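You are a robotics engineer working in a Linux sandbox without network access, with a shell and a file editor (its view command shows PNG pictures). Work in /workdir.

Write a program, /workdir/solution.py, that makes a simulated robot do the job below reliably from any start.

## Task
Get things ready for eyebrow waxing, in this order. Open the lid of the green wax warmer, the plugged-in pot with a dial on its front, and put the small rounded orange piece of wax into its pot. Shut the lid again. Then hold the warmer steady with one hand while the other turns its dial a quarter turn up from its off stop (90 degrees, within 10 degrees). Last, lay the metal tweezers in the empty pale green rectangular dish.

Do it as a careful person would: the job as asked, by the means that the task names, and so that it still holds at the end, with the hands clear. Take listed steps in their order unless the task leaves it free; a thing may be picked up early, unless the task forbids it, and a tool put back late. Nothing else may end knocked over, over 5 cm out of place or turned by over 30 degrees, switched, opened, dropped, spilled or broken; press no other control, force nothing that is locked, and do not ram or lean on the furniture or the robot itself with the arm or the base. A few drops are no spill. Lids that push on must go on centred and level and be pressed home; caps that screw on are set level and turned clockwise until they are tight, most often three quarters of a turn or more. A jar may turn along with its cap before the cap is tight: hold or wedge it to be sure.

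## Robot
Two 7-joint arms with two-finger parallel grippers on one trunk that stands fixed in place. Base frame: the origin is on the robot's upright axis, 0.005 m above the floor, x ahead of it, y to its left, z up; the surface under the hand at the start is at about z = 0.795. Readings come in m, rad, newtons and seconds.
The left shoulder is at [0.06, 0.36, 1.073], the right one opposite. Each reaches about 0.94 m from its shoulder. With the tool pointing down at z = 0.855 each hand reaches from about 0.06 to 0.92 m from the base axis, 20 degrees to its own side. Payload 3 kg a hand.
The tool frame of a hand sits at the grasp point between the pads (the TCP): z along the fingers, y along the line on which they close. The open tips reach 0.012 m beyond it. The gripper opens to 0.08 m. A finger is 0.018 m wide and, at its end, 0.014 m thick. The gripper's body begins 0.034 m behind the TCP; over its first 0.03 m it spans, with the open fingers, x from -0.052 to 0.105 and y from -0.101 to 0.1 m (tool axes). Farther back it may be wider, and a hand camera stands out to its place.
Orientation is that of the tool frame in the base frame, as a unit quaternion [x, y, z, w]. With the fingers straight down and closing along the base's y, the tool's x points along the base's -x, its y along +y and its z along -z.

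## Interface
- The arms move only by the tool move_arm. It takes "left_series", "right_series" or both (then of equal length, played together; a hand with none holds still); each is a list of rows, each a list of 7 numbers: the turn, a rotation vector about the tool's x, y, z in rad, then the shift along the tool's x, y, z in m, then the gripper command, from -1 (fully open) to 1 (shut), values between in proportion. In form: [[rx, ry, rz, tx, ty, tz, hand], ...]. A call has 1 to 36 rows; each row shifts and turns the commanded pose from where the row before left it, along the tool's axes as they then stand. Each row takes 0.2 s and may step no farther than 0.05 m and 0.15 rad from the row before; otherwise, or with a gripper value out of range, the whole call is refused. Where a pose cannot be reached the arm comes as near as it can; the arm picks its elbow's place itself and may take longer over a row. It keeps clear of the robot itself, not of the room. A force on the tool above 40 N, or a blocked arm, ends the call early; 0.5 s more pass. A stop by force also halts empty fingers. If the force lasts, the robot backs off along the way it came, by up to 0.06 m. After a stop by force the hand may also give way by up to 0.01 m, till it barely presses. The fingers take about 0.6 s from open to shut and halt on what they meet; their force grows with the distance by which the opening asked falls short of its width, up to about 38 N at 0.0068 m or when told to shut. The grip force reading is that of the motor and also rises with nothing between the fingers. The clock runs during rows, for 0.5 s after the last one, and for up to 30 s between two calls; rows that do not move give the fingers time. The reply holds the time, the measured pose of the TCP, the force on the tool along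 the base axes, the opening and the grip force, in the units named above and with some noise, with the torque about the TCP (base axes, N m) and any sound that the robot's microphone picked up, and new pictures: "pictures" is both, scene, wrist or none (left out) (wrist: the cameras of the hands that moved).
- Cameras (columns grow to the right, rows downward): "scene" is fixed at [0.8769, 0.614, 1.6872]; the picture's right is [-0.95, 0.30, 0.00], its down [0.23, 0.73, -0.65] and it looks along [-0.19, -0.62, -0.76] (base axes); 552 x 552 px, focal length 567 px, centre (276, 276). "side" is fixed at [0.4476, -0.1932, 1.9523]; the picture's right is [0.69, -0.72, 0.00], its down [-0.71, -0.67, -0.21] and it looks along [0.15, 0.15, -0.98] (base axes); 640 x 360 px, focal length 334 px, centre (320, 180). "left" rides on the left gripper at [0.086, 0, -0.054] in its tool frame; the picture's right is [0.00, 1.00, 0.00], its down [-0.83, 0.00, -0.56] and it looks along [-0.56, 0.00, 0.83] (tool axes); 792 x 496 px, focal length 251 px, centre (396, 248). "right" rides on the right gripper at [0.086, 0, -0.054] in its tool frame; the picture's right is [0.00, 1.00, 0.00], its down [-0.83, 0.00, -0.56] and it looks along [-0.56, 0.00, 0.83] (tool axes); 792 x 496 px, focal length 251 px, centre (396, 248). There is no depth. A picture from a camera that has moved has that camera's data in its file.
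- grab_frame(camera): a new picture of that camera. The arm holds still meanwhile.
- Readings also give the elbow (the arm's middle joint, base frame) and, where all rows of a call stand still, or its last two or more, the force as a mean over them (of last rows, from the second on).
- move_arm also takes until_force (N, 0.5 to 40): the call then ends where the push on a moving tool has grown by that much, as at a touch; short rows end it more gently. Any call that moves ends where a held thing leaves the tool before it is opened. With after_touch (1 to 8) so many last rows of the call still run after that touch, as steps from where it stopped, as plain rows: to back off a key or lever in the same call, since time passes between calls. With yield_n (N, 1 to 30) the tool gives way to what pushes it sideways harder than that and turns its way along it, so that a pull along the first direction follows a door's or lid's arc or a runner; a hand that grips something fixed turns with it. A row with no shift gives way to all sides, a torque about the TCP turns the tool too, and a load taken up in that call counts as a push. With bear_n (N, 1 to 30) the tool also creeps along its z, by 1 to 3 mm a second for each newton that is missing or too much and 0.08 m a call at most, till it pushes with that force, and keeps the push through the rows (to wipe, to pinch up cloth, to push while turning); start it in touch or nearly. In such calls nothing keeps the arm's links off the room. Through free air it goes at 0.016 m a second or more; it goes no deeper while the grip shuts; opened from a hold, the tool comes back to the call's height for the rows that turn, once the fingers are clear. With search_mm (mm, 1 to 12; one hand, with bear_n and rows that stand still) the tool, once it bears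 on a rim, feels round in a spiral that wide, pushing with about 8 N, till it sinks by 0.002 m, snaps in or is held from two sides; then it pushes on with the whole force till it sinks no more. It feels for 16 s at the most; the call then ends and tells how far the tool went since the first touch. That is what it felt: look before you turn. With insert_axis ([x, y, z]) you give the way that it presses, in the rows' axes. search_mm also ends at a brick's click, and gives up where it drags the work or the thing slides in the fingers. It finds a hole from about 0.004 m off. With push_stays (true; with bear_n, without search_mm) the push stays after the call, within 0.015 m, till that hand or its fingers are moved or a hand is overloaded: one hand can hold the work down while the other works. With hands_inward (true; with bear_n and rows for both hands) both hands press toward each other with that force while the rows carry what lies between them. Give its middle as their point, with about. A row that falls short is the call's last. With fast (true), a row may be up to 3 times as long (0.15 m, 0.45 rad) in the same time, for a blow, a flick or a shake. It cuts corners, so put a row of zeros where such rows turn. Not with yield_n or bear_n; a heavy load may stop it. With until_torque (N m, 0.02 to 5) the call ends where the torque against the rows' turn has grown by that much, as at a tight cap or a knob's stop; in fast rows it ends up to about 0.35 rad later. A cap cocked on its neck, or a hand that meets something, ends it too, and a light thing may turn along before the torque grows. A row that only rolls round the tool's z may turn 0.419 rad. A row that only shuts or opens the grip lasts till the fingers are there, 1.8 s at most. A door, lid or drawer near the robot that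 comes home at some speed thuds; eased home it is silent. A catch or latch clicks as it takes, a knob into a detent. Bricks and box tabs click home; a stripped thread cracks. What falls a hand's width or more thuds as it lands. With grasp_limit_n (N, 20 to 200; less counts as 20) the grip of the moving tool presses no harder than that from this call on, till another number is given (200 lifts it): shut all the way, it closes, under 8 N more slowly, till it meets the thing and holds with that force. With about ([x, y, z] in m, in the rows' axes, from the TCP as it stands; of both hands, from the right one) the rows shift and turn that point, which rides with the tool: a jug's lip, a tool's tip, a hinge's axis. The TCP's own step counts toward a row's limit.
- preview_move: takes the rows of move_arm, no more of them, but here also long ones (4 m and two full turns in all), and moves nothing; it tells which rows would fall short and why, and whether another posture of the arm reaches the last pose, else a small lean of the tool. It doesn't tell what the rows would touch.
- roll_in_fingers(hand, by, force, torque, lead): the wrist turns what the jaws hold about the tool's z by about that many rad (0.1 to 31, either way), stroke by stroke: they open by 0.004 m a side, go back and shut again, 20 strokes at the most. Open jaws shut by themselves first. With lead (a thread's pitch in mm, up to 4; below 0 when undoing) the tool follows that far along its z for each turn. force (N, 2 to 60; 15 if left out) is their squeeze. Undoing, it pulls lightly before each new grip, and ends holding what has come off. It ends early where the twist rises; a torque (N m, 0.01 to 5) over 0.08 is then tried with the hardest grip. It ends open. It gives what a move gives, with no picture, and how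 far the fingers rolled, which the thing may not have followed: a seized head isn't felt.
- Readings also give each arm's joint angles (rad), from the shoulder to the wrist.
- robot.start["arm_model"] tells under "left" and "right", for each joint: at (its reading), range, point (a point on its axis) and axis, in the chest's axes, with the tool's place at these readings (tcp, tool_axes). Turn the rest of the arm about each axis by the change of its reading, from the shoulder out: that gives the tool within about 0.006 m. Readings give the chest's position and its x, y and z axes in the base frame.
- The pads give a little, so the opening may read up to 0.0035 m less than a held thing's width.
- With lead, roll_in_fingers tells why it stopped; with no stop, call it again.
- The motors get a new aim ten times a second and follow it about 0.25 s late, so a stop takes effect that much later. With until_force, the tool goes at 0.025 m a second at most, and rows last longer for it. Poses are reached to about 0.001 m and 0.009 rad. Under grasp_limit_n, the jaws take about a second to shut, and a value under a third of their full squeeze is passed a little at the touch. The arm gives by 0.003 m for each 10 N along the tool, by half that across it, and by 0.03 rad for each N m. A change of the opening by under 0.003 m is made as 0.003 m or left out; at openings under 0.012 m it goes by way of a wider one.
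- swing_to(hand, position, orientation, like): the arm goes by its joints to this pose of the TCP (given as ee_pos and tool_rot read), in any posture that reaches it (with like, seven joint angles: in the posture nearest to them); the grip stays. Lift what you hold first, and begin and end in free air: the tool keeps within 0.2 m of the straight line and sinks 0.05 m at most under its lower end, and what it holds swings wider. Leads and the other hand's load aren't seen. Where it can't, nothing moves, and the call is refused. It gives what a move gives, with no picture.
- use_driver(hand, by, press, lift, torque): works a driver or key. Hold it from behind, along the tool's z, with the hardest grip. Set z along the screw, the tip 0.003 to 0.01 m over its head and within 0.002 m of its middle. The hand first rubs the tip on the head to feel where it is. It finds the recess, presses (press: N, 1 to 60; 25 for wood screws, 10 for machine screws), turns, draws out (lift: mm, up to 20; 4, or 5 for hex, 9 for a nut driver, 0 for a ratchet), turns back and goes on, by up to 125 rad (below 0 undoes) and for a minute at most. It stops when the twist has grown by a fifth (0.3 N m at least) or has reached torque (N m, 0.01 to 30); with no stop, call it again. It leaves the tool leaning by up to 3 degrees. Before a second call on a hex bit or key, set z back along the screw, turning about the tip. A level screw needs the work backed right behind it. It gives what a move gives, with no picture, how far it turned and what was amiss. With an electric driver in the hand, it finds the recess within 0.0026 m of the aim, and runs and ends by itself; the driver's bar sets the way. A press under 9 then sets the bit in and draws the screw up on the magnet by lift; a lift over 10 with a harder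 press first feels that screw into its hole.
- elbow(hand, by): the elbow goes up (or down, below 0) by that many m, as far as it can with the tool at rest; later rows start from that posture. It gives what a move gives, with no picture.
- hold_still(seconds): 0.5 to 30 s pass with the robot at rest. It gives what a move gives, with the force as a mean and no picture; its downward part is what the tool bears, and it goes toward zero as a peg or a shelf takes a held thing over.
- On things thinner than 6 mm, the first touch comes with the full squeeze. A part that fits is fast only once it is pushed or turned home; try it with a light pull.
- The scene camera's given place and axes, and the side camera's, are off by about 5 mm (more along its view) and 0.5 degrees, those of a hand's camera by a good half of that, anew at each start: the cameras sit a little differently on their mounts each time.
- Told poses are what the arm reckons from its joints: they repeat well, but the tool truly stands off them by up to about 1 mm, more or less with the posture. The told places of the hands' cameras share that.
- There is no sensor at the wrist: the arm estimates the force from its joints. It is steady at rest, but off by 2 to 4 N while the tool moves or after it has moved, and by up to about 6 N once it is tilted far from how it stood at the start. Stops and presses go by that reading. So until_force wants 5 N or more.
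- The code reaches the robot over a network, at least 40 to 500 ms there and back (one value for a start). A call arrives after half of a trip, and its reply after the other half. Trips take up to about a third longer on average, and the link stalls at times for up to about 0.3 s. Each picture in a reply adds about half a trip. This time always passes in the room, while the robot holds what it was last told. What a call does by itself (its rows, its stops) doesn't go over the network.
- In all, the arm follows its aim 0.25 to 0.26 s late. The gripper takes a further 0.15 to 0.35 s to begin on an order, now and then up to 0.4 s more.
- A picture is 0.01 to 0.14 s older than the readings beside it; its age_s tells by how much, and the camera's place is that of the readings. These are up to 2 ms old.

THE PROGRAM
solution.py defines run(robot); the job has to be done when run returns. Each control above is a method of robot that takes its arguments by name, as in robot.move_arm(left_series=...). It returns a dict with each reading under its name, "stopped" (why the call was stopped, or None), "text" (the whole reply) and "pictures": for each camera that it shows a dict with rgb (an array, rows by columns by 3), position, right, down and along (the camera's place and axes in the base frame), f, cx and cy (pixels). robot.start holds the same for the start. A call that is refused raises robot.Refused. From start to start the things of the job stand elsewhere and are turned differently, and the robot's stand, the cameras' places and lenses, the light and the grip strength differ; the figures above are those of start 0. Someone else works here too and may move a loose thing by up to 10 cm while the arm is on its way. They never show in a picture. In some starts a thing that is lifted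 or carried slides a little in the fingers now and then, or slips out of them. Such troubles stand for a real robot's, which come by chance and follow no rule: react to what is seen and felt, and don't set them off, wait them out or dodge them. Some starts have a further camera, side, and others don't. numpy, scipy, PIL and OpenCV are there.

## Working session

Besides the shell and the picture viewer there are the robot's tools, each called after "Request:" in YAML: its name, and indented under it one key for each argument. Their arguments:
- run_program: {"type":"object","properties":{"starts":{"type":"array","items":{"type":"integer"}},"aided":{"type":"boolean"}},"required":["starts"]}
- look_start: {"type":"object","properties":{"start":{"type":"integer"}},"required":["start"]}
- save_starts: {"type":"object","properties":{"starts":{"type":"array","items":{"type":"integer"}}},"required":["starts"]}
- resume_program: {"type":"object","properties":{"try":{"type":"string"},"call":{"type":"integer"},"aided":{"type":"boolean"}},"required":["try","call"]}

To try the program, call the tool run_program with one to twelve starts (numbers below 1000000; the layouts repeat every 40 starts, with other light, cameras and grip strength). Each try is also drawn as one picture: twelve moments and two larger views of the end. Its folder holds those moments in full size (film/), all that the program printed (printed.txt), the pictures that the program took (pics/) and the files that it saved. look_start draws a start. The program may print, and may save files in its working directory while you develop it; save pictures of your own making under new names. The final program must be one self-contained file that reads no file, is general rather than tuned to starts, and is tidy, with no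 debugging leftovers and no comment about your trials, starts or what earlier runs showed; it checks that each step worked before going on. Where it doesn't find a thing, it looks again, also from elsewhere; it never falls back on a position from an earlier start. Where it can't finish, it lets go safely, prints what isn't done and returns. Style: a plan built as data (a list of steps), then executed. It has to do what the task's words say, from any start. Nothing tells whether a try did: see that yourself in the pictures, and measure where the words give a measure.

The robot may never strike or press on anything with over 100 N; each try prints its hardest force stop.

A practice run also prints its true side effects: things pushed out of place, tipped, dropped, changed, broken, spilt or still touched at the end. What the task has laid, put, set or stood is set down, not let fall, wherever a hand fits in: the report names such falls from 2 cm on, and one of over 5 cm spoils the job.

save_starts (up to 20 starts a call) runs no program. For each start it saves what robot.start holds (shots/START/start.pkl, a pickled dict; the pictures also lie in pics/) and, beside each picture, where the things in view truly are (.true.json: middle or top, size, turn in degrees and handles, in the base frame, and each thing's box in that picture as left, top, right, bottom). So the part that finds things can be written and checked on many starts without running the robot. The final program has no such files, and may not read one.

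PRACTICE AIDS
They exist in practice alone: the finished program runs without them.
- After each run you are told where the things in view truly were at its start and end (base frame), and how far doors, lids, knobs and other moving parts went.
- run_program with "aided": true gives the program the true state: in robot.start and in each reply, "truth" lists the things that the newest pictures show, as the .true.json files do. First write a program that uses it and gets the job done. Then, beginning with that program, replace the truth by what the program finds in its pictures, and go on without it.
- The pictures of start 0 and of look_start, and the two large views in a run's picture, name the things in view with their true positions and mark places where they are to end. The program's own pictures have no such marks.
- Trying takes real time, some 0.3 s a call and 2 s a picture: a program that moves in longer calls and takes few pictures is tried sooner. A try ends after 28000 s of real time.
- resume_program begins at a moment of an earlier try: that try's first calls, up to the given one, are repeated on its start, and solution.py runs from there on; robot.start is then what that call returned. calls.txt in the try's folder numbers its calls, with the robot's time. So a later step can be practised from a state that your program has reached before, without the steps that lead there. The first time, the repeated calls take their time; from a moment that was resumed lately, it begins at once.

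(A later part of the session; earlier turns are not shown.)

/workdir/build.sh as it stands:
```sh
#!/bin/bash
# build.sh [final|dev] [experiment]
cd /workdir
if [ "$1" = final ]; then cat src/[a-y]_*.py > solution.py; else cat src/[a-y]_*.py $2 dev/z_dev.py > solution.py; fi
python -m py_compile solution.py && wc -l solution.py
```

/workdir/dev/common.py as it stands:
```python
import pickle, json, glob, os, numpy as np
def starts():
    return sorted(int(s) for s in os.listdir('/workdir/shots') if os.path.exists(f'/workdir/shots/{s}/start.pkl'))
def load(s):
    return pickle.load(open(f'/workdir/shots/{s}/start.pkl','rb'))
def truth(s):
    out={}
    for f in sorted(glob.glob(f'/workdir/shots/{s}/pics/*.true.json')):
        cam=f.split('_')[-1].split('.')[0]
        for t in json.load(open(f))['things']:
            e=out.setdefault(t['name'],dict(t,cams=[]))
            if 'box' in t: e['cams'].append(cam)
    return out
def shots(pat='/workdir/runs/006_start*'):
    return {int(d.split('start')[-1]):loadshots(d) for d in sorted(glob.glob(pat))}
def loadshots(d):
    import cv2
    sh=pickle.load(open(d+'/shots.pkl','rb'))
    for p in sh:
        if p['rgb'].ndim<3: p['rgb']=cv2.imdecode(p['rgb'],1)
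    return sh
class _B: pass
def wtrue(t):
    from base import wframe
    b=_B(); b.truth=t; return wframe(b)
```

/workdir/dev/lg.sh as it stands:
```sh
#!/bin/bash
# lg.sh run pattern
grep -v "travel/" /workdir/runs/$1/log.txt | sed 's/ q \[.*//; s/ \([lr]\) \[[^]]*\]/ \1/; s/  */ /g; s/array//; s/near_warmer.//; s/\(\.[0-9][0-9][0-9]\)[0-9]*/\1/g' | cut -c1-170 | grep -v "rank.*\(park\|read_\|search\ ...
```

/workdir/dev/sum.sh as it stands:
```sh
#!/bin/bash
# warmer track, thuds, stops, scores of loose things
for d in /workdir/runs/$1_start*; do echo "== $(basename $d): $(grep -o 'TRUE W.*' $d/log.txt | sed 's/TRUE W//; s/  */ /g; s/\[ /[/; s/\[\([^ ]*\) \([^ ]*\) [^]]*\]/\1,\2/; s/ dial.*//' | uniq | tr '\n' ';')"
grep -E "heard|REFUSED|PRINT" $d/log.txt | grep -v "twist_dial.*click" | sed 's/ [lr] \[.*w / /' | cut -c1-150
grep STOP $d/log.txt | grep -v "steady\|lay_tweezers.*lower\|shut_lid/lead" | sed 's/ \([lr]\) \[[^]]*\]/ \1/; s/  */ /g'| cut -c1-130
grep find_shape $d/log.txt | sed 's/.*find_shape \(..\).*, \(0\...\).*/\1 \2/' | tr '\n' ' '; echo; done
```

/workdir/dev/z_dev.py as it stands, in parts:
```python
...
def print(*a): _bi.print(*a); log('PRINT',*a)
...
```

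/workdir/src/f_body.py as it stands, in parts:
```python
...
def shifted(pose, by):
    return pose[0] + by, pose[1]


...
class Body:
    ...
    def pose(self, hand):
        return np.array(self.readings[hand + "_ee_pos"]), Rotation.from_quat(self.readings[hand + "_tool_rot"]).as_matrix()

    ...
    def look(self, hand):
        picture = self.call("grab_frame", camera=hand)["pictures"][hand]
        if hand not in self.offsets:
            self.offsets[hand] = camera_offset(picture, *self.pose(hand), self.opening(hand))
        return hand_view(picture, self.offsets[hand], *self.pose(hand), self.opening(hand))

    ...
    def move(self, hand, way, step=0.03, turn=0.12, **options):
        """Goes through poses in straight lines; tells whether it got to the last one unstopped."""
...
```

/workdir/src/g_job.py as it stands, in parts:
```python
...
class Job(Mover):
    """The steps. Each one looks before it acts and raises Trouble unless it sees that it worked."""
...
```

Request:
run_program:
  starts: [119,104,15,17,25,26]
  aided: true

```text
start 119: the program ran to its end; ended at 347 s after 151 calls; force stops 0; side effects: none; picture: runs/020_start119/film.png
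truly, at the start (base frame, m): wax warmer lid middle [0.876, -0.032, 0.908], turned to -0.0 degrees (shut 0.0, open 100.0); wax block middle [0.687, 0.114, 0.808], turned 159.0 degrees; wax warmer middle [0.873, -0.032, 0.848], turned -94.0 degrees; wax warmer dial middle [0.788, -0.015, 0.84], turned to 0.0 degrees (shut 0.0, open 140.0); tweezers middle [0.501, 0.086, 0.802], turned -61.0 degrees; wax dish middle [0.444, -0.158, 0.808], turned 146.0 degrees; hot roller middle [0.693, 0.207, 0.83], turned -94.0 degrees; makeup mirror head middle [0.878, -0.273, 1.031], turned to 0.0 degrees (shut 0.0, open 40.0); hot roller middle [0.699, 0.287, 0.83], turned -94.0 degrees; dabber dish middle [0.642, -0.144, 0.89], slid to -0.0 (shut 0.0, open 0.004); hot roller middle [0.743, 0.243, 0.83], turned -94.0 degrees; hot roller middle [0.749, 0.323, 0.83], turned -94.0 degrees; spare toothbrush head middle [0.675, 0.41, 0.837], turned -94.0 degrees; nail polish bottle middle [0.97, -0.311, 1.366], turned -91.0 degrees; gel pot lid middle [0.634, -0.254, 0.826], turned -94.0 degrees; nail polish bottle middle [0.972, -0.36, 1.366], turned -98.0 degrees
truly, at the end (base frame, m): wax warmer lid middle [0.879, -0.034, 0.908], turned to -0.0 degrees (shut 0.0, open 100.0); wax block middle [43.326, 14.288, -99.992], turned 92.0 degrees; wax warmer middle [0.876, -0.034, 0.848], turned -94.0 degrees; wax warmer dial middle [0.791, -0.017, 0.84], turned to 88.7 degrees (shut 0.0, open 140.0); tweezers middle [0.443, -0.157, 0.806], turned -124.0 degrees; wax dish middle [0.444, -0.158, 0.808], turned 146.0 degrees; fan timer dial middle [0.188, -0.703, 1.195], turned to 0.0 degrees (shut 0.0, open 270.0); fifth false fingernail middle [0.624, -0.385, 0.819], turned -94.0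 degrees; fourth false fingernail middle [0.625, -0.37, 0.819], turned -94.0 degrees; third false fingernail middle [0.626, -0.354, 0.819], turned -94.0 degrees
truly, parts that move: wax warmer lid turns from 0 (shut) to 100 (open) degrees: -0 at the start, -0 to 89.3 on the way, -0 at the end; wax warmer dial turns from 0 (shut) to 140 (open) degrees: 0 at the start, 0 to 88.7 on the way, 88.7 at the end; makeup mirror head turns from 0 (shut) to 40 (open) degrees: 0 at the start, 0 to 0 on the way, 0 at the end; dabber dish slides from 0 (shut) to 4 (open) mm: -0 at the start, -0 to -0 on the way, -0 at the end; mirror light button slides from 0 (shut) to 2 (open) mm: -0 at the start, -0 to -0 on the way, -0 at the end; roller set switch turns from -11 (shut) to 11 (open) degrees: -11 at the start, -11 to -11 on the way, -11 at the end; roller set lid turns from 0 (shut) to 92 (open) degrees: -0 at the start, -0 to -0 on the way, -0 at the end; nail care drawer slides from 0 (shut) to 425 (open) mm: 0 at the start, 0 to 0 on the way, 0 at the end
Done.

start 104: the program ran to its end; ended at 291 s after 143 calls; force stops 0; side effects: none; picture: runs/020_start104/film.png
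truly, at the start (base frame, m): wax warmer lid middle [0.817, -0.078, 0.924], turned to 17.3 degrees (shut 0.0, open 100.0); wax block middle [0.335, 0.065, 0.804], turned -92.0 degrees; wax warmer middle [0.809, -0.078, 0.844], turned -92.0 degrees; wax warmer dial middle [0.723, -0.064, 0.836], turned to 0.0 degrees (shut 0.0, open 140.0); tweezers middle [0.581, -0.015, 0.798], turned 8.0 degrees; wax dish middle [0.349, -0.449, 0.804], turned -77.0 degrees; makeup mirror head middle [0.822, -0.319, 1.027], turned to 0.0 degrees (shut 0.0, open 40.0); nail polish bottle middle [0.916, -0.354, 1.362], turned -89.0 degrees; nail polish bottle middle [0.92, -0.402, 1.362], turned -96.0 degrees; nail polish bottle middle [0.918, -0.449, 1.362], turned -95.0 degrees; dabber dish middle [0.582, -0.199, 0.885], slid to -0.0 (shut 0.0, open 0.004); hot roller middle [0.62, 0.154, 0.826], turned -92.0 degrees; nail polish bottle middle [0.915, -0.496, 1.362], turned -91.0 degrees; hot roller middle [0.623, 0.234, 0.826], turned -92.0 degrees; hot roller middle [0.668, 0.192, 0.826], turned -92.0 degrees; roller set lid middle [0.823, 0.212, 0.885], turned to -0.0 degrees (shut 0.0, open 92.0)
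truly, at the end (base frame, m): wax warmer lid middle [0.808, -0.078, 0.904], turned to -0.0 degrees (shut 0.0, open 100.0); wax block middle [42.715, 15.771, -99.996], turned -95.0 degrees; wax warmer middle [0.805, -0.078, 0.844], turned -92.0 degrees; wax warmer dial middle [0.719, -0.065, 0.836], turned to 92.1 degrees (shut 0.0, open 140.0); tweezers middle [0.348, -0.444, 0.802], turned 10.0 degrees; wax dish middle [0.349, -0.449, 0.804], turned -77.0 degrees; fifth false fingernail middle [0.572, -0.44, 0.815], turned -92.0 degrees; fourth false fingernail middle [0.573, -0.424, 0.815], turned -92.0 degrees; spare toothbrush head middle [0.596, 0.386, 0.833], turned -92.0 degrees; third false fingernail middle [0.573, -0.408, 0.815], turned -92.0 degrees; second false fingernail middle [0.574, -0.392, 0.815], turned -92.0 degrees; spare toothbrush head middle [0.595, 0.356, 0.833], turned -92.0 degrees; first false fingernail middle [0.575, -0.376, 0.815], turned -92.0 degrees; press-on nail stand middle [0.573, -0.408, 0.804], turned -92.0 degrees; gel pot lid middle [0.578, -0.308, 0.822], turned -92.0 degrees; dabber dish middle [0.582, -0.199, 0.885], slid to -0.0 (shut 0.0, open 0.004)
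truly, parts that move: wax warmer lid turns from 0 (shut) to 100 (open) degrees: 17.3 at the start, -0 to 93.2 on the way, -0 at the end; wax warmer dial turns from 0 (shut) to 140 (open) degrees: 0 at the start, 0 to 92.1 on the way, 92.1 at the end; makeup mirror head turns from 0 (shut) to 40 (open) degrees: 0 at the start, 0 to 0 on the way, 0 at the end; dabber dish slides from 0 (shut) to 4 (open) mm: -0 at the start, -0 to -0 on the way, -0 at the end; roller set lid turns from 0 (shut) to 92 (open) degrees: -0 at the start, -0 to -0 on the way, -0 at the end; roller set switch turns from -11 (shut) to 11 (open) degrees: -11 at the start, -11 to -11 on the way, -11 at the end; mirror light button slides from 0 (shut) to 2 (open) mm: -0 at the start, -0 to -0 on the way, -0 at the end; nail care drawer slides from 0 (shut) to 425 (open) mm: 0 at the start, 0 to 0 on the way, 0 at the end
Done.

start 15: the program ran to its end; ended at 329 s after 149 calls; force stops 0; side effects: none; picture: runs/020_start15/film.png
truly, at the start (base frame, m): wax warmer lid middle [0.866, 0.021, 0.908], turned to -0.0 degrees (shut 0.0, open 100.0); wax block middle [0.52, 0.4, 0.809], turned -48.0 degrees; wax warmer middle [0.863, 0.021, 0.849], turned -91.0 degrees; wax warmer dial middle [0.777, 0.032, 0.841], turned to 0.0 degrees (shut 0.0, open 140.0); tweezers middle [0.426, 0.107, 0.803], turned -94.0 degrees; wax dish middle [0.527, -0.18, 0.809], turned 96.0 degrees; makeup mirror head middle [0.883, -0.22, 1.032], turned to 0.0 degrees (shut 0.0, open 40.0); dabber dish middle [0.64, -0.106, 0.89], slid to -0.0 (shut 0.0, open 0.004); polish remover dabber middle [0.64, -0.106, 0.841], turned -91.0 degrees; gel pot lid middle [0.638, -0.216, 0.827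], turned -91.0 degrees; hot roller middle [0.669, 0.328, 0.831], turned -91.0 degrees; hot roller middle [0.668, 0.248, 0.831], turned -91.0 degrees; gel polish pot middle [0.638, -0.216, 0.811], turned -91.0 degrees; first false fingernail middle [0.637, -0.284, 0.82], turned -91.0 degrees; first false fingernail middle [0.687, -0.285, 0.82], turned -91.0 degrees; second false fingernail middle [0.637, -0.3, 0.82], turned -91.0 degrees
truly, at the end (base frame, m): wax warmer lid middle [0.861, 0.021, 0.908], turned to -0.0 degrees (shut 0.0, open 100.0); wax block middle [42.34, 16.96, -99.991], turned -74.0 degrees; wax warmer middle [0.858, 0.021, 0.849], turned -92.0 degrees; wax warmer dial middle [0.772, 0.033, 0.841], turned to 89.6 degrees (shut 0.0, open 140.0); tweezers middle [0.527, -0.179, 0.807], turned -173.0 degrees; wax dish middle [0.527, -0.18, 0.809], turned 96.0 degrees; spare toothbrush head middle [0.638, 0.449, 0.838], turned -91.0 degrees; spare toothbrush head middle [0.638, 0.479, 0.838], turned -91.0 degrees
truly, parts that move: wax warmer lid turns from 0 (shut) to 100 (open) degrees: -0 at the start, -0 to 89.7 on the way, -0 at the end; wax warmer dial turns from 0 (shut) to 140 (open) degrees: 0 at the start, 0 to 89.6 on the way, 89.6 at the end; makeup mirror head turns from 0 (shut) to 40 (open) degrees: 0 at the start, 0 to 0 on the way, 0 at the end; dabber dish slides from 0 (shut) to 4 (open) mm: -0 at the start, -0 to -0 on the way, -0 at the end; roller set switch turns from -11 (shut) to 11 (open) degrees: -11 at the start, -11 to -11 on the way, -11 at the end; roller set lid turns from 0 (shut) to 92 (open) degrees: -0 at the start, -0 to -0 on the way, -0 at the end; mirror light button slides from 0 (shut) to 2 (open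) mm: -0 at the start, -0 to -0 on the way, -0 at the end; sanitizer start button slides from 0 (shut) to 2 (open) mm: -0 at the start, -0 to -0 on the way, -0 at the end
Done.

start 17: the program ran to its end; ended at 306 s after 148 calls; force stops 0; side effects: none; picture: runs/020_start17/film.png
truly, at the start (base frame, m): wax warmer lid middle [0.87, -0.052, 0.922], turned to 17.0 degrees (shut 0.0, open 100.0); wax block middle [0.631, -0.065, 0.802], turned 135.0 degrees; wax warmer middle [0.862, -0.052, 0.842], turned -90.0 degrees; wax warmer dial middle [0.776, -0.042, 0.834], turned to 0.0 degrees (shut 0.0, open 140.0); tweezers middle [0.53, 0.173, 0.796], turned -159.0 degrees; wax dish middle [0.432, -0.394, 0.802], turned -176.0 degrees; dabber dish middle [0.641, -0.183, 0.883], slid to -0.0 (shut 0.0, open 0.004); makeup mirror head middle [0.886, -0.292, 1.025], turned to 0.0 degrees (shut 0.0, open 40.0); gel pot lid middle [0.641, -0.293, 0.82], turned -90.0 degrees; first false fingernail middle [0.642, -0.361, 0.813], turned -90.0 degrees; second false fingernail middle [0.642, -0.377, 0.813], turned -90.0 degrees; third false fingernail middle [0.642, -0.393, 0.813], turned -90.0 degrees; fourth false fingernail middle [0.642, -0.409, 0.813], turned -90.0 degrees; fifth false fingernail middle [0.642, -0.425, 0.813], turned -90.0 degrees; polish remover dabber middle [0.641, -0.183, 0.835], turned -90.0 degrees; gel polish pot middle [0.641, -0.293, 0.804], turned -90.0 degrees
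truly, at the end (base frame, m): wax warmer lid middle [0.864, -0.055, 0.902], turned to -0.0 degrees (shut 0.0, open 100.0); wax block middle [41.979, 17.745, -99.998], turned -174.0 degrees; wax warmer middle [0.861, -0.055, 0.842], turned -90.0 degrees; wax warmer dial middle [0.775, -0.045, 0.834], turned to 88.7 degrees (shut 0.0, open 140.0); tweezers middle [0.433, -0.393, 0.8], turned 96.0 degrees; wax dish middle [0.432, -0.394, 0.802], turned -176.0 degrees; fan timer dial middle [0.234, -0.778, 1.188], turned to 0.0 degrees (shut 0.0, open 270.0); spare toothbrush head middle [0.627, 0.402, 0.831], turned -90.0 degrees; spare toothbrush head middle [0.628, 0.372, 0.831], turned -90.0 degrees; fifth false fingernail middle [0.642, -0.425, 0.813], turned -90.0 degrees; fourth false fingernail middle [0.642, -0.409, 0.813], turned -90.0 degrees
truly, parts that move: wax warmer lid turns from 0 (shut) to 100 (open) degrees: 17 at the start, 0 to 93.9 on the way, -0 at the end; wax warmer dial turns from 0 (shut) to 140 (open) degrees: 0 at the start, 0 to 88.8 on the way, 88.7 at the end; dabber dish slides from 0 (shut) to 4 (open) mm: -0 at the start, -0 to -0 on the way, -0 at the end; makeup mirror head turns from 0 (shut) to 40 (open) degrees: 0 at the start, 0 to 0 on the way, 0 at the end; mirror light button slides from 0 (shut) to 2 (open) mm: -0 at the start, -0 to -0 on the way, -0 at the end; roller set switch turns from -11 (shut) to 11 (open) degrees: -11 at the start, -11 to -11 on the way, -11 at the end; roller set lid turns from 0 (shut) to 92 (open) degrees: -0 at the start, -0 to -0 on the way, -0 at the end; nail care drawer slides from 0 (shut) to 425 (open) mm: 0 at the start, 0 to 0 on the way, 0 at the end
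Done.

start 25: the program ran to its end; ended at 298 s after 149 calls; force stops 0; side effects: none; picture: runs/020_start25/film.png
truly, at the start (base frame, m): wax warmer lid middle [0.849, 0.061, 0.934], turned to 15.2 degrees (shut 0.0, open 100.0); wax block middle [0.507, 0.222, 0.817], turned 150.0 degrees; wax warmer middle [0.842, 0.061, 0.857], turned -86.0 degrees; wax warmer dial middle [0.756, 0.065, 0.849], turned to 0.0 degrees (shut 0.0, open 140.0); tweezers middle [0.47, 0.13, 0.811], turned -75.0 degrees; wax dish middle [0.416, -0.128, 0.817], turned -81.0 degrees; makeup mirror head middle [0.882, -0.177, 1.04], turned to 0.0 degrees (shut 0.0, open 40.0); nail polish bottle middle [0.979, -0.202, 1.375], turned -82.0 degrees; dabber dish middle [0.63, -0.084, 0.898], slid to -0.0 (shut 0.0, open 0.004); nail polish bottle middle [0.988, -0.25, 1.375], turned -90.0 degrees; nail polish bottle middle [0.991, -0.297, 1.375], turned -89.0 degrees; nail polish bottle middle [0.993, -0.343, 1.375], turned -85.0 degrees; hot roller middle [0.628, 0.271, 0.839], turned -86.0 degrees; polish remover dabber middle [0.63, -0.084, 0.849], turned -86.0 degrees; hot roller middle [0.623, 0.35, 0.839], turned -86.0 degrees
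truly, at the end (base frame, m): wax warmer lid middle [0.842, 0.059, 0.916], turned to -0.0 degrees (shut 0.0, open 100.0); wax block middle [40.752, 20.421, -99.983], turned 142.0 degrees; wax warmer middle [0.839, 0.059, 0.857], turned -85.0 degrees; wax warmer dial middle [0.753, 0.062, 0.849], turned to 89.3 degrees (shut 0.0, open 140.0); tweezers middle [0.417, -0.128, 0.815], turned -173.0 degrees; wax dish middle [0.416, -0.128, 0.817], turned -81.0 degrees; spare toothbrush head middle [0.582, 0.469, 0.846], turned -86.0 degrees; spare toothbrush head middle [0.58, 0.499, 0.846], turned -86.0 degrees; hot roller middle [0.623, 0.35, 0.839], turned -86.0 degrees
truly, parts that move: wax warmer lid turns from 0 (shut) to 100 (open) degrees: 15.2 at the start, 0 to 93.1 on the way, -0 at the end; wax warmer dial turns from 0 (shut) to 140 (open) degrees: 0 at the start, 0 to 89.3 on the way, 89.3 at the end; makeup mirror head turns from 0 (shut) to 40 (open) degrees: 0 at the start, 0 to 0 on the way, 0 at the end; dabber dish slides from 0 (shut) to 4 (open) mm: -0 at the start, -0 to -0 on the way, -0 at the end; roller set switch turns from -11 (shut) to 11 (open) degrees: -11 at the start, -11 to -11 on the way, -11 at the end; roller set lid turns from 0 (shut) to 92 (open) degrees: -0 at the start, -0 to -0 on the way, -0 at the end; mirror light button slides from 0 (shut) to 2 (open) mm: -0 at the start, -0 to -0 on the way, -0 at the end; nail care drawer slides from 0 (shut) to 425 (open) mm: 44.9 at the start, 44.9 to 44.9 on the way, 44.9 at the end
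Done.

start 26: the program ran to its end; ended at 329 s after 160 calls; force stops 0; side effects: none; picture: runs/020_start26/film.png
truly, at the start (base frame, m): wax warmer lid middle [0.835, -0.045, 0.913], turned to -0.0 degrees (shut 0.0, open 100.0); wax block middle [0.562, 0.015, 0.814], turned -161.0 degrees; wax warmer middle [0.832, -0.044, 0.854], turned -92.0 degrees; wax warmer dial middle [0.747, -0.032, 0.846], turned to 0.0 degrees (shut 0.0, open 140.0); tweezers middle [0.525, 0.185, 0.808], turned -174.0 degrees; wax dish middle [0.459, -0.19, 0.814], turned -152.0 degrees; makeup mirror head middle [0.848, -0.285, 1.037], turned to 0.0 degrees (shut 0.0, open 40.0); dabber dish middle [0.607, -0.167, 0.895], slid to -0.0 (shut 0.0, open 0.004); gel pot lid middle [0.603, -0.277, 0.832], turned -92.0 degrees; first false fingernail middle [0.601, -0.345, 0.824], turned -92.0 degrees; second false fingernail middle [0.601, -0.361, 0.824], turned -92.0 degrees; third false fingernail middle [0.6, -0.377, 0.824], turned -92.0 degrees; fourth false fingernail middle [0.6, -0.393, 0.824], turned -92.0 degrees; fifth false fingernail middle [0.599, -0.409, 0.824], turned -92.0 degrees; first false fingernail middle [0.651, -0.347, 0.824], turned -92.0 degrees; polish remover dabber middle [0.607, -0.167, 0.846], turned -92.0 degrees
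truly, at the end (base frame, m): wax warmer lid middle [0.838, -0.048, 0.913], turned to -0.0 degrees (shut 0.0, open 100.0); wax block middle [42.58, 16.216, -99.986], turned -164.0 degrees; wax warmer middle [0.835, -0.048, 0.854], turned -93.0 degrees; wax warmer dial middle [0.75, -0.033, 0.846], turned to 86.8 degrees (shut 0.0, open 140.0); tweezers middle [0.461, -0.188, 0.812], turned -62.0 degrees; wax dish middle [0.459, -0.19, 0.814], turned -152.0 degrees; spare toothbrush head middle [0.615, 0.418, 0.843], turned -92.0 degrees; spare toothbrush head middle [0.614, 0.388, 0.843], turned -92.0 degrees; fifth false fingernail middle [0.599, -0.409, 0.824], turned -92.0 degrees; fourth false fingernail middle [0.6, -0.393, 0.824], turned -92.0 degrees; third false fingernail middle [0.6, -0.377, 0.824], turned -92.0 degrees; second false fingernail middle [0.601, -0.361, 0.824], turned -92.0 degrees; first false fingernail middle [0.601, -0.345, 0.824], turned -92.0 degrees; press-on nail stand middle [0.6, -0.377, 0.814], turned -92.0 degrees
truly, parts that move: wax warmer lid turns from 0 (shut) to 100 (open) degrees: -0 at the start, -0 to 93.2 on the way, -0 at the end; wax warmer dial turns from 0 (shut) to 140 (open) degrees: 0 at the start, 0 to 86.8 on the way, 86.8 at the end; makeup mirror head turns from 0 (shut) to 40 (open) degrees: 0 at the start, 0 to 0 on the way, 0 at the end; dabber dish slides from 0 (shut) to 4 (open) mm: -0 at the start, -0 to -0 on the way, -0 at the end; mirror light button slides from 0 (shut) to 2 (open) mm: -0 at the start, -0 to -0 on the way, -0 at the end; roller set switch turns from -11 (shut) to 11 (open) degrees: -11 at the start, -11 to -11 on the way, -11 at the end; roller set lid turns from 0 (shut) to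 92 (open) degrees: -0 at the start, -0 to -0 on the way, -0 at the end; nail care drawer slides from 0 (shut) to 425 (open) mm: 74.7 at the start, 74.7 to 74.7 on the way, 74.7 at the end
lay the tweezers in the dish: no tweezers in the fingers
Done.
```

```bash
cd /workdir/dev && ./sum.sh 020; ./lg.sh 020_start26 "lay_tw|find_shape|PRINT" | grep -v rank | tail -42 | cut -c1-140; python - <<'E'
from common import *
for i,p in enumerate(loadshots('../runs/020_start26')):
    if 'lay_tw' in p['tag']: print(i,p['tag'],p['truth']['tweezers'])
E
```

```text
== 020_start104:  0.812,-0.078 lid 17.3; 0.813,-0.078 lid 55.2; 0.813,-0.078 lid 93.2; 0.81,-0.079 lid -0.0; 0.808,-0.078 lid -0.0;
PRINT Done.
wa 0.96 wa 0.96 wa 0.93 di 0.72 tw 0.83 tw 0.87 di 0.60 di 0.58 tw 0.79 
== 020_start119:  0.877,-0.032 lid -0.0; 0.877,-0.033 lid 54.9; 0.877,-0.033 lid 89.3; 0.878,-0.034 lid -0.0; 0.878,-0.033 lid -0.0; 0.88,-0.034 lid -0.0;
PRINT Done.
wa 0.94 wa 0.96 wa 0.92 di 0.75 tw 0.78 tw 0.75 di 0.71 di 0.73 tw 0.72 
== 020_start15:  0.866,0.021 lid -0.0; 0.867,0.021 lid 55.5; 0.867,0.021 lid 89.7; 0.86,0.021 lid 0.1; 0.86,0.02 lid -0.0; 0.861,0.021 lid -0.0;
PRINT Done.
wa 0.97 wa 0.96 wa 0.92 di 0.70 tw 0.87 tw 0.78 di 0.65 di 0.66 tw 0.73 
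== 020_start17:  0.865,-0.051 lid 17.0; 0.867,-0.052 lid 54.8; 0.867,-0.052 lid 93.9; 0.867,-0.053 lid 93.9; 0.864,-0.054 lid -0.0; 0.863,-0.056 lid -0.0; 0.864,-0.056 lid -0.0;
PRINT Done.
wa 0.94 wa 0.95 wa 0.90 di 0.82 tw 0.86 tw 0.80 di 0.66 di 0.63 tw 0.86 
== 020_start25:  0.845,0.061 lid 15.2; 0.846,0.06 lid 55.3; 0.846,0.06 lid 93.1; 0.844,0.059 lid -0.0; 0.843,0.06 lid -0.0; 0.843,0.059 lid -0.0;
PRINT Done.
wa 0.97 wa 0.96 wa 0.92 di 0.71 tw 0.84 tw 0.77 di 0.69 di 0.69 tw 0.79 
== 020_start26:  0.835,-0.045 lid -0.0; 0.837,-0.046 lid 54.5; 0.837,-0.046 lid 93.2; 0.837,-0.047 lid -0.0; 0.839,-0.048 lid -0.0;
74 143.0 shut_lid/lead_lid/move 20 (right hand): the force on the tool changed by as much as heard: thud
PRINT lay the tweezers in the dish: no tweezers in the fingers
PRINT Done.
wa 0.97 wa 0.96 wa 0.95 di 0.76 tw 0.82 tw 0.84 di 0.76 tw 0.79 tw 0.77 di 0.66 di 0.63 tw 0.77 
 find_shape wax (([0.563, 0.014, 0.804, 0. ]), 0.975) 0.1s
 find_shape wax (([0.561, 0.015, 0.804, 0. ]), 0.969) 0.0s
 find_shape wax (([ 0.83 , -0.046, 0.86 , 0. ]), 0.951) 0.0s
124 pic 21 right lay_tweezers/search TRUE W [ 0.839 -0.048 0.805 -3.43 ] lid -0.0 dial 86.8
126 pic 22 left lay_tweezers/search TRUE W [ 0.839 -0.048 0.805 -3.43 ] lid -0.0 dial 86.8
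 find_shape dish (([ 0.459, -0.19 , 0.804, 28. ]), 0.767) 1.3s
 find_shape tweezers (([ 0.526, 0.185, 0.804, 276.5 ]), 0.829) 1.5s
129 pic 23 left lay_tweezers/near_thing TRUE W [ 0.839 -0.048 0.805 -3.43 ] lid -0.0 dial 86.8
 find_shape tweezers (([ 0.525, 0.186, 0.804, 275.5 ]), 0.849) 0.4s
130 274.0 lay_tweezers/take/jaws/jaws l [-339.3 279.7 132.1] F [ 0.1 -1.9 1.6] w 0.035
131 276.2 lay_tweezers/take/lower/move l [-326.6 214.5 39.4] F [0.2 0.5 2.4] w 0.035
132 278.8 lay_tweezers/take/lower/move l [-327. 214.9 16. ] F [0.6 0.8 1.6] w 0.035 STOP row 10 (left hand): the force on the tool changed b
133 279.5 lay_tweezers/take/lower/move l [-326.9 214.8 16. ] F [0.8 0.6 1.1] w 0.035
134 282.1 lay_tweezers/take/jaws/jaws l [-327.4 214.7 16. ] F [1.4 0.9 1.7] w 0.0
135 283.5 lay_tweezers/take/move l [-328.1 214.5 75.1] F [ 0.8 -0.7 -0.1] w 0.0
PRINT lay the tweezers in the dish: no tweezers in the fingers
136 284.9 lay_tweezers/search/jaws/jaws l [-328.1 214.4 75.2] F [ 0.8 -0.8 0.2] w 0.079
138 pic 24 left lay_tweezers/search TRUE W [ 0.839 -0.048 0.805 -3.43 ] lid -0.0 dial 86.8
140 pic 25 right lay_tweezers/search TRUE W [ 0.839 -0.048 0.805 -3.43 ] lid -0.0 dial 86.8
 find_shape dish (([ 0.459, -0.19 , 0.804, 28. ]), 0.764) 1.2s
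 find_shape tweezers (([ 0.531, 0.129, 0.804, 275. ]), 0.794) 1.3s
143 pic 26 left lay_tweezers/near_thing TRUE W [ 0.839 -0.048 0.805 -3.43 ] lid -0.0 dial 86.8
 find_shape tweezers (([ 0.53 , 0.13 , 0.804, 275. ]), 0.776) 0.4s
144 299.9 lay_tweezers/take/jaws/jaws l [-318.8 157.6 147.2] F [-1. 1.3 0.9] w 0.036
145 301.9 lay_tweezers/take/lower/move l [-319. 158.4 36. ] F [1.6 0.6 2.5] w 0.036
146 304.5 lay_tweezers/take/lower/move l [-319.7 158.5 13.2] F [-1.3 0.4 1.7] w 0.035 STOP row 10 (left hand): the force on the tool changed
147 305.2 lay_tweezers/take/lower/move l [-319.4 159.4 14. ] F [-0.5 0.3 0.8] w 0.036
148 307.4 lay_tweezers/take/jaws/jaws l [-319.5 159.2 13.6] F [-0.5 0.5 1. ] w 0.012
149 308.8 lay_tweezers/take/move l [-319.5 159.2 72.3] F [0. 0. 0.] w 0.012
151 pic 27 left lay_tweezers/near_thing TRUE W [ 0.839 -0.048 0.805 -3.43 ] lid -0.0 dial 86.8
 find_shape dish (([ 0.46 , -0.188, 0.804, 28. ]), 0.660) 0.5s
152 315.5 lay_tweezers/lower/move l [-370.1 -163.1 40.3] F [0.4 0.3 1.1] w 0.012
153 318.2 lay_tweezers/lower/move l [-369.5 -164.8 17.7] F [-0.4 0.6 1.5] w 0.012 STOP row 10 (left hand): the force on the tool changed by 
154 318.9 lay_tweezers/lower/move l [-369.3 -163.5 18.5] F [-0.6 0.6 1. ] w 0.012
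155 320.1 lay_tweezers/release/jaws/jaws l [-369.3 -163.5 18.5] F [-0.5 0.6 1.2] w 0.026
156 322.5 lay_tweezers/release/move l [-369.4 -163.7 151.5] F [-0.5 1.4 1. ] w 0.026
157 324.1 lay_tweezers/jaws/jaws l [-369.6 -163.6 150.7] F [-0.3 1.2 1.2] w 0.079
158 pic 28 left lay_tweezers TRUE W [ 0.839 -0.048 0.805 -3.43 ] lid -0.0 dial 86.8
 find_shape dish (([ 0.459, -0.189, 0.804, 28. ]), 0.631) 0.5s
 find_shape tweezers (([ 0.459, -0.19 , 0.808, 29. ]), 0.774) 0.3s
PRINT Done.
21 lay_tweezers/search {'name': 'tweezers', 'centre': [0.525, 0.185, 0.808], 'size': [0.017, 0.091, 0.006], 'yaw': -174.0, 'tilt': 0, 'foot_top_z': [0.805, 0.811]}
22 lay_tweezers/search {'name': 'tweezers', 'centre': [0.525, 0.185, 0.808], 'size': [0.017, 0.091, 0.006], 'yaw': -174.0, 'tilt': 0, 'foot_top_z': [0.805, 0.811]}
23 lay_tweezers/near_thing {'name': 'tweezers', 'centre': [0.525, 0.185, 0.808], 'size': [0.017, 0.091, 0.006], 'yaw': -174.0, 'tilt': 0, 'foot_top_z': [0.805, 0.811]}
24 lay_tweezers/search {'name': 'tweezers', 'centre': [0.53, 0.129, 0.808], 'size': [0.017, 0.091, 0.006], 'yaw': -175.0, 'tilt': 0, 'foot_top_z': [0.805, 0.811]}
25 lay_tweezers/search {'name': 'tweezers', 'centre': [0.53, 0.129, 0.808], 'size': [0.017, 0.091, 0.006], 'yaw': -175.0, 'tilt': 0, 'foot_top_z': [0.805, 0.811]}
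26 lay_tweezers/near_thing {'name': 'tweezers', 'centre': [0.53, 0.129, 0.808], 'size': [0.017, 0.091, 0.006], 'yaw': -175.0, 'tilt': 0, 'foot_top_z': [0.805, 0.811]}
27 lay_tweezers/near_thing {'name': 'tweezers', 'centre': [0.459, -0.19, 0.946], 'size': [0.017, 0.091, 0.006], 'yaw': -63.0, 'tilt': 0, 'foot_top_z': [0.943, 0.949]}
28 lay_tweezers {'name': 'tweezers', 'centre': [0.461, -0.188, 0.812], 'size': [0.017, 0.091, 0.006], 'yaw': -62.0, 'tilt': 0, 'foot_top_z': [0.809, 0.815]}
```

```bash
cd /workdir && cat > dev/e6.py <<'E'

def _lower(self, hand, way, onto=False):
    self.move(hand, way[:-1], step=0.02)
    self.look(hand)
    self.move(hand, [shifted(way[-1], -0.005 * Z * onto)], step=0.003, until_force=6)
    if onto:
        self.move(hand, [shifted(self.pose(hand), 0.0007 * Z)])
    self.look(hand)
    return np.linalg.norm(self.pose(hand)[0] - way[-1][0])
Job.lower=_lower
E
./build.sh dev dev/e6.py
```

```text
1311 solution.py
```

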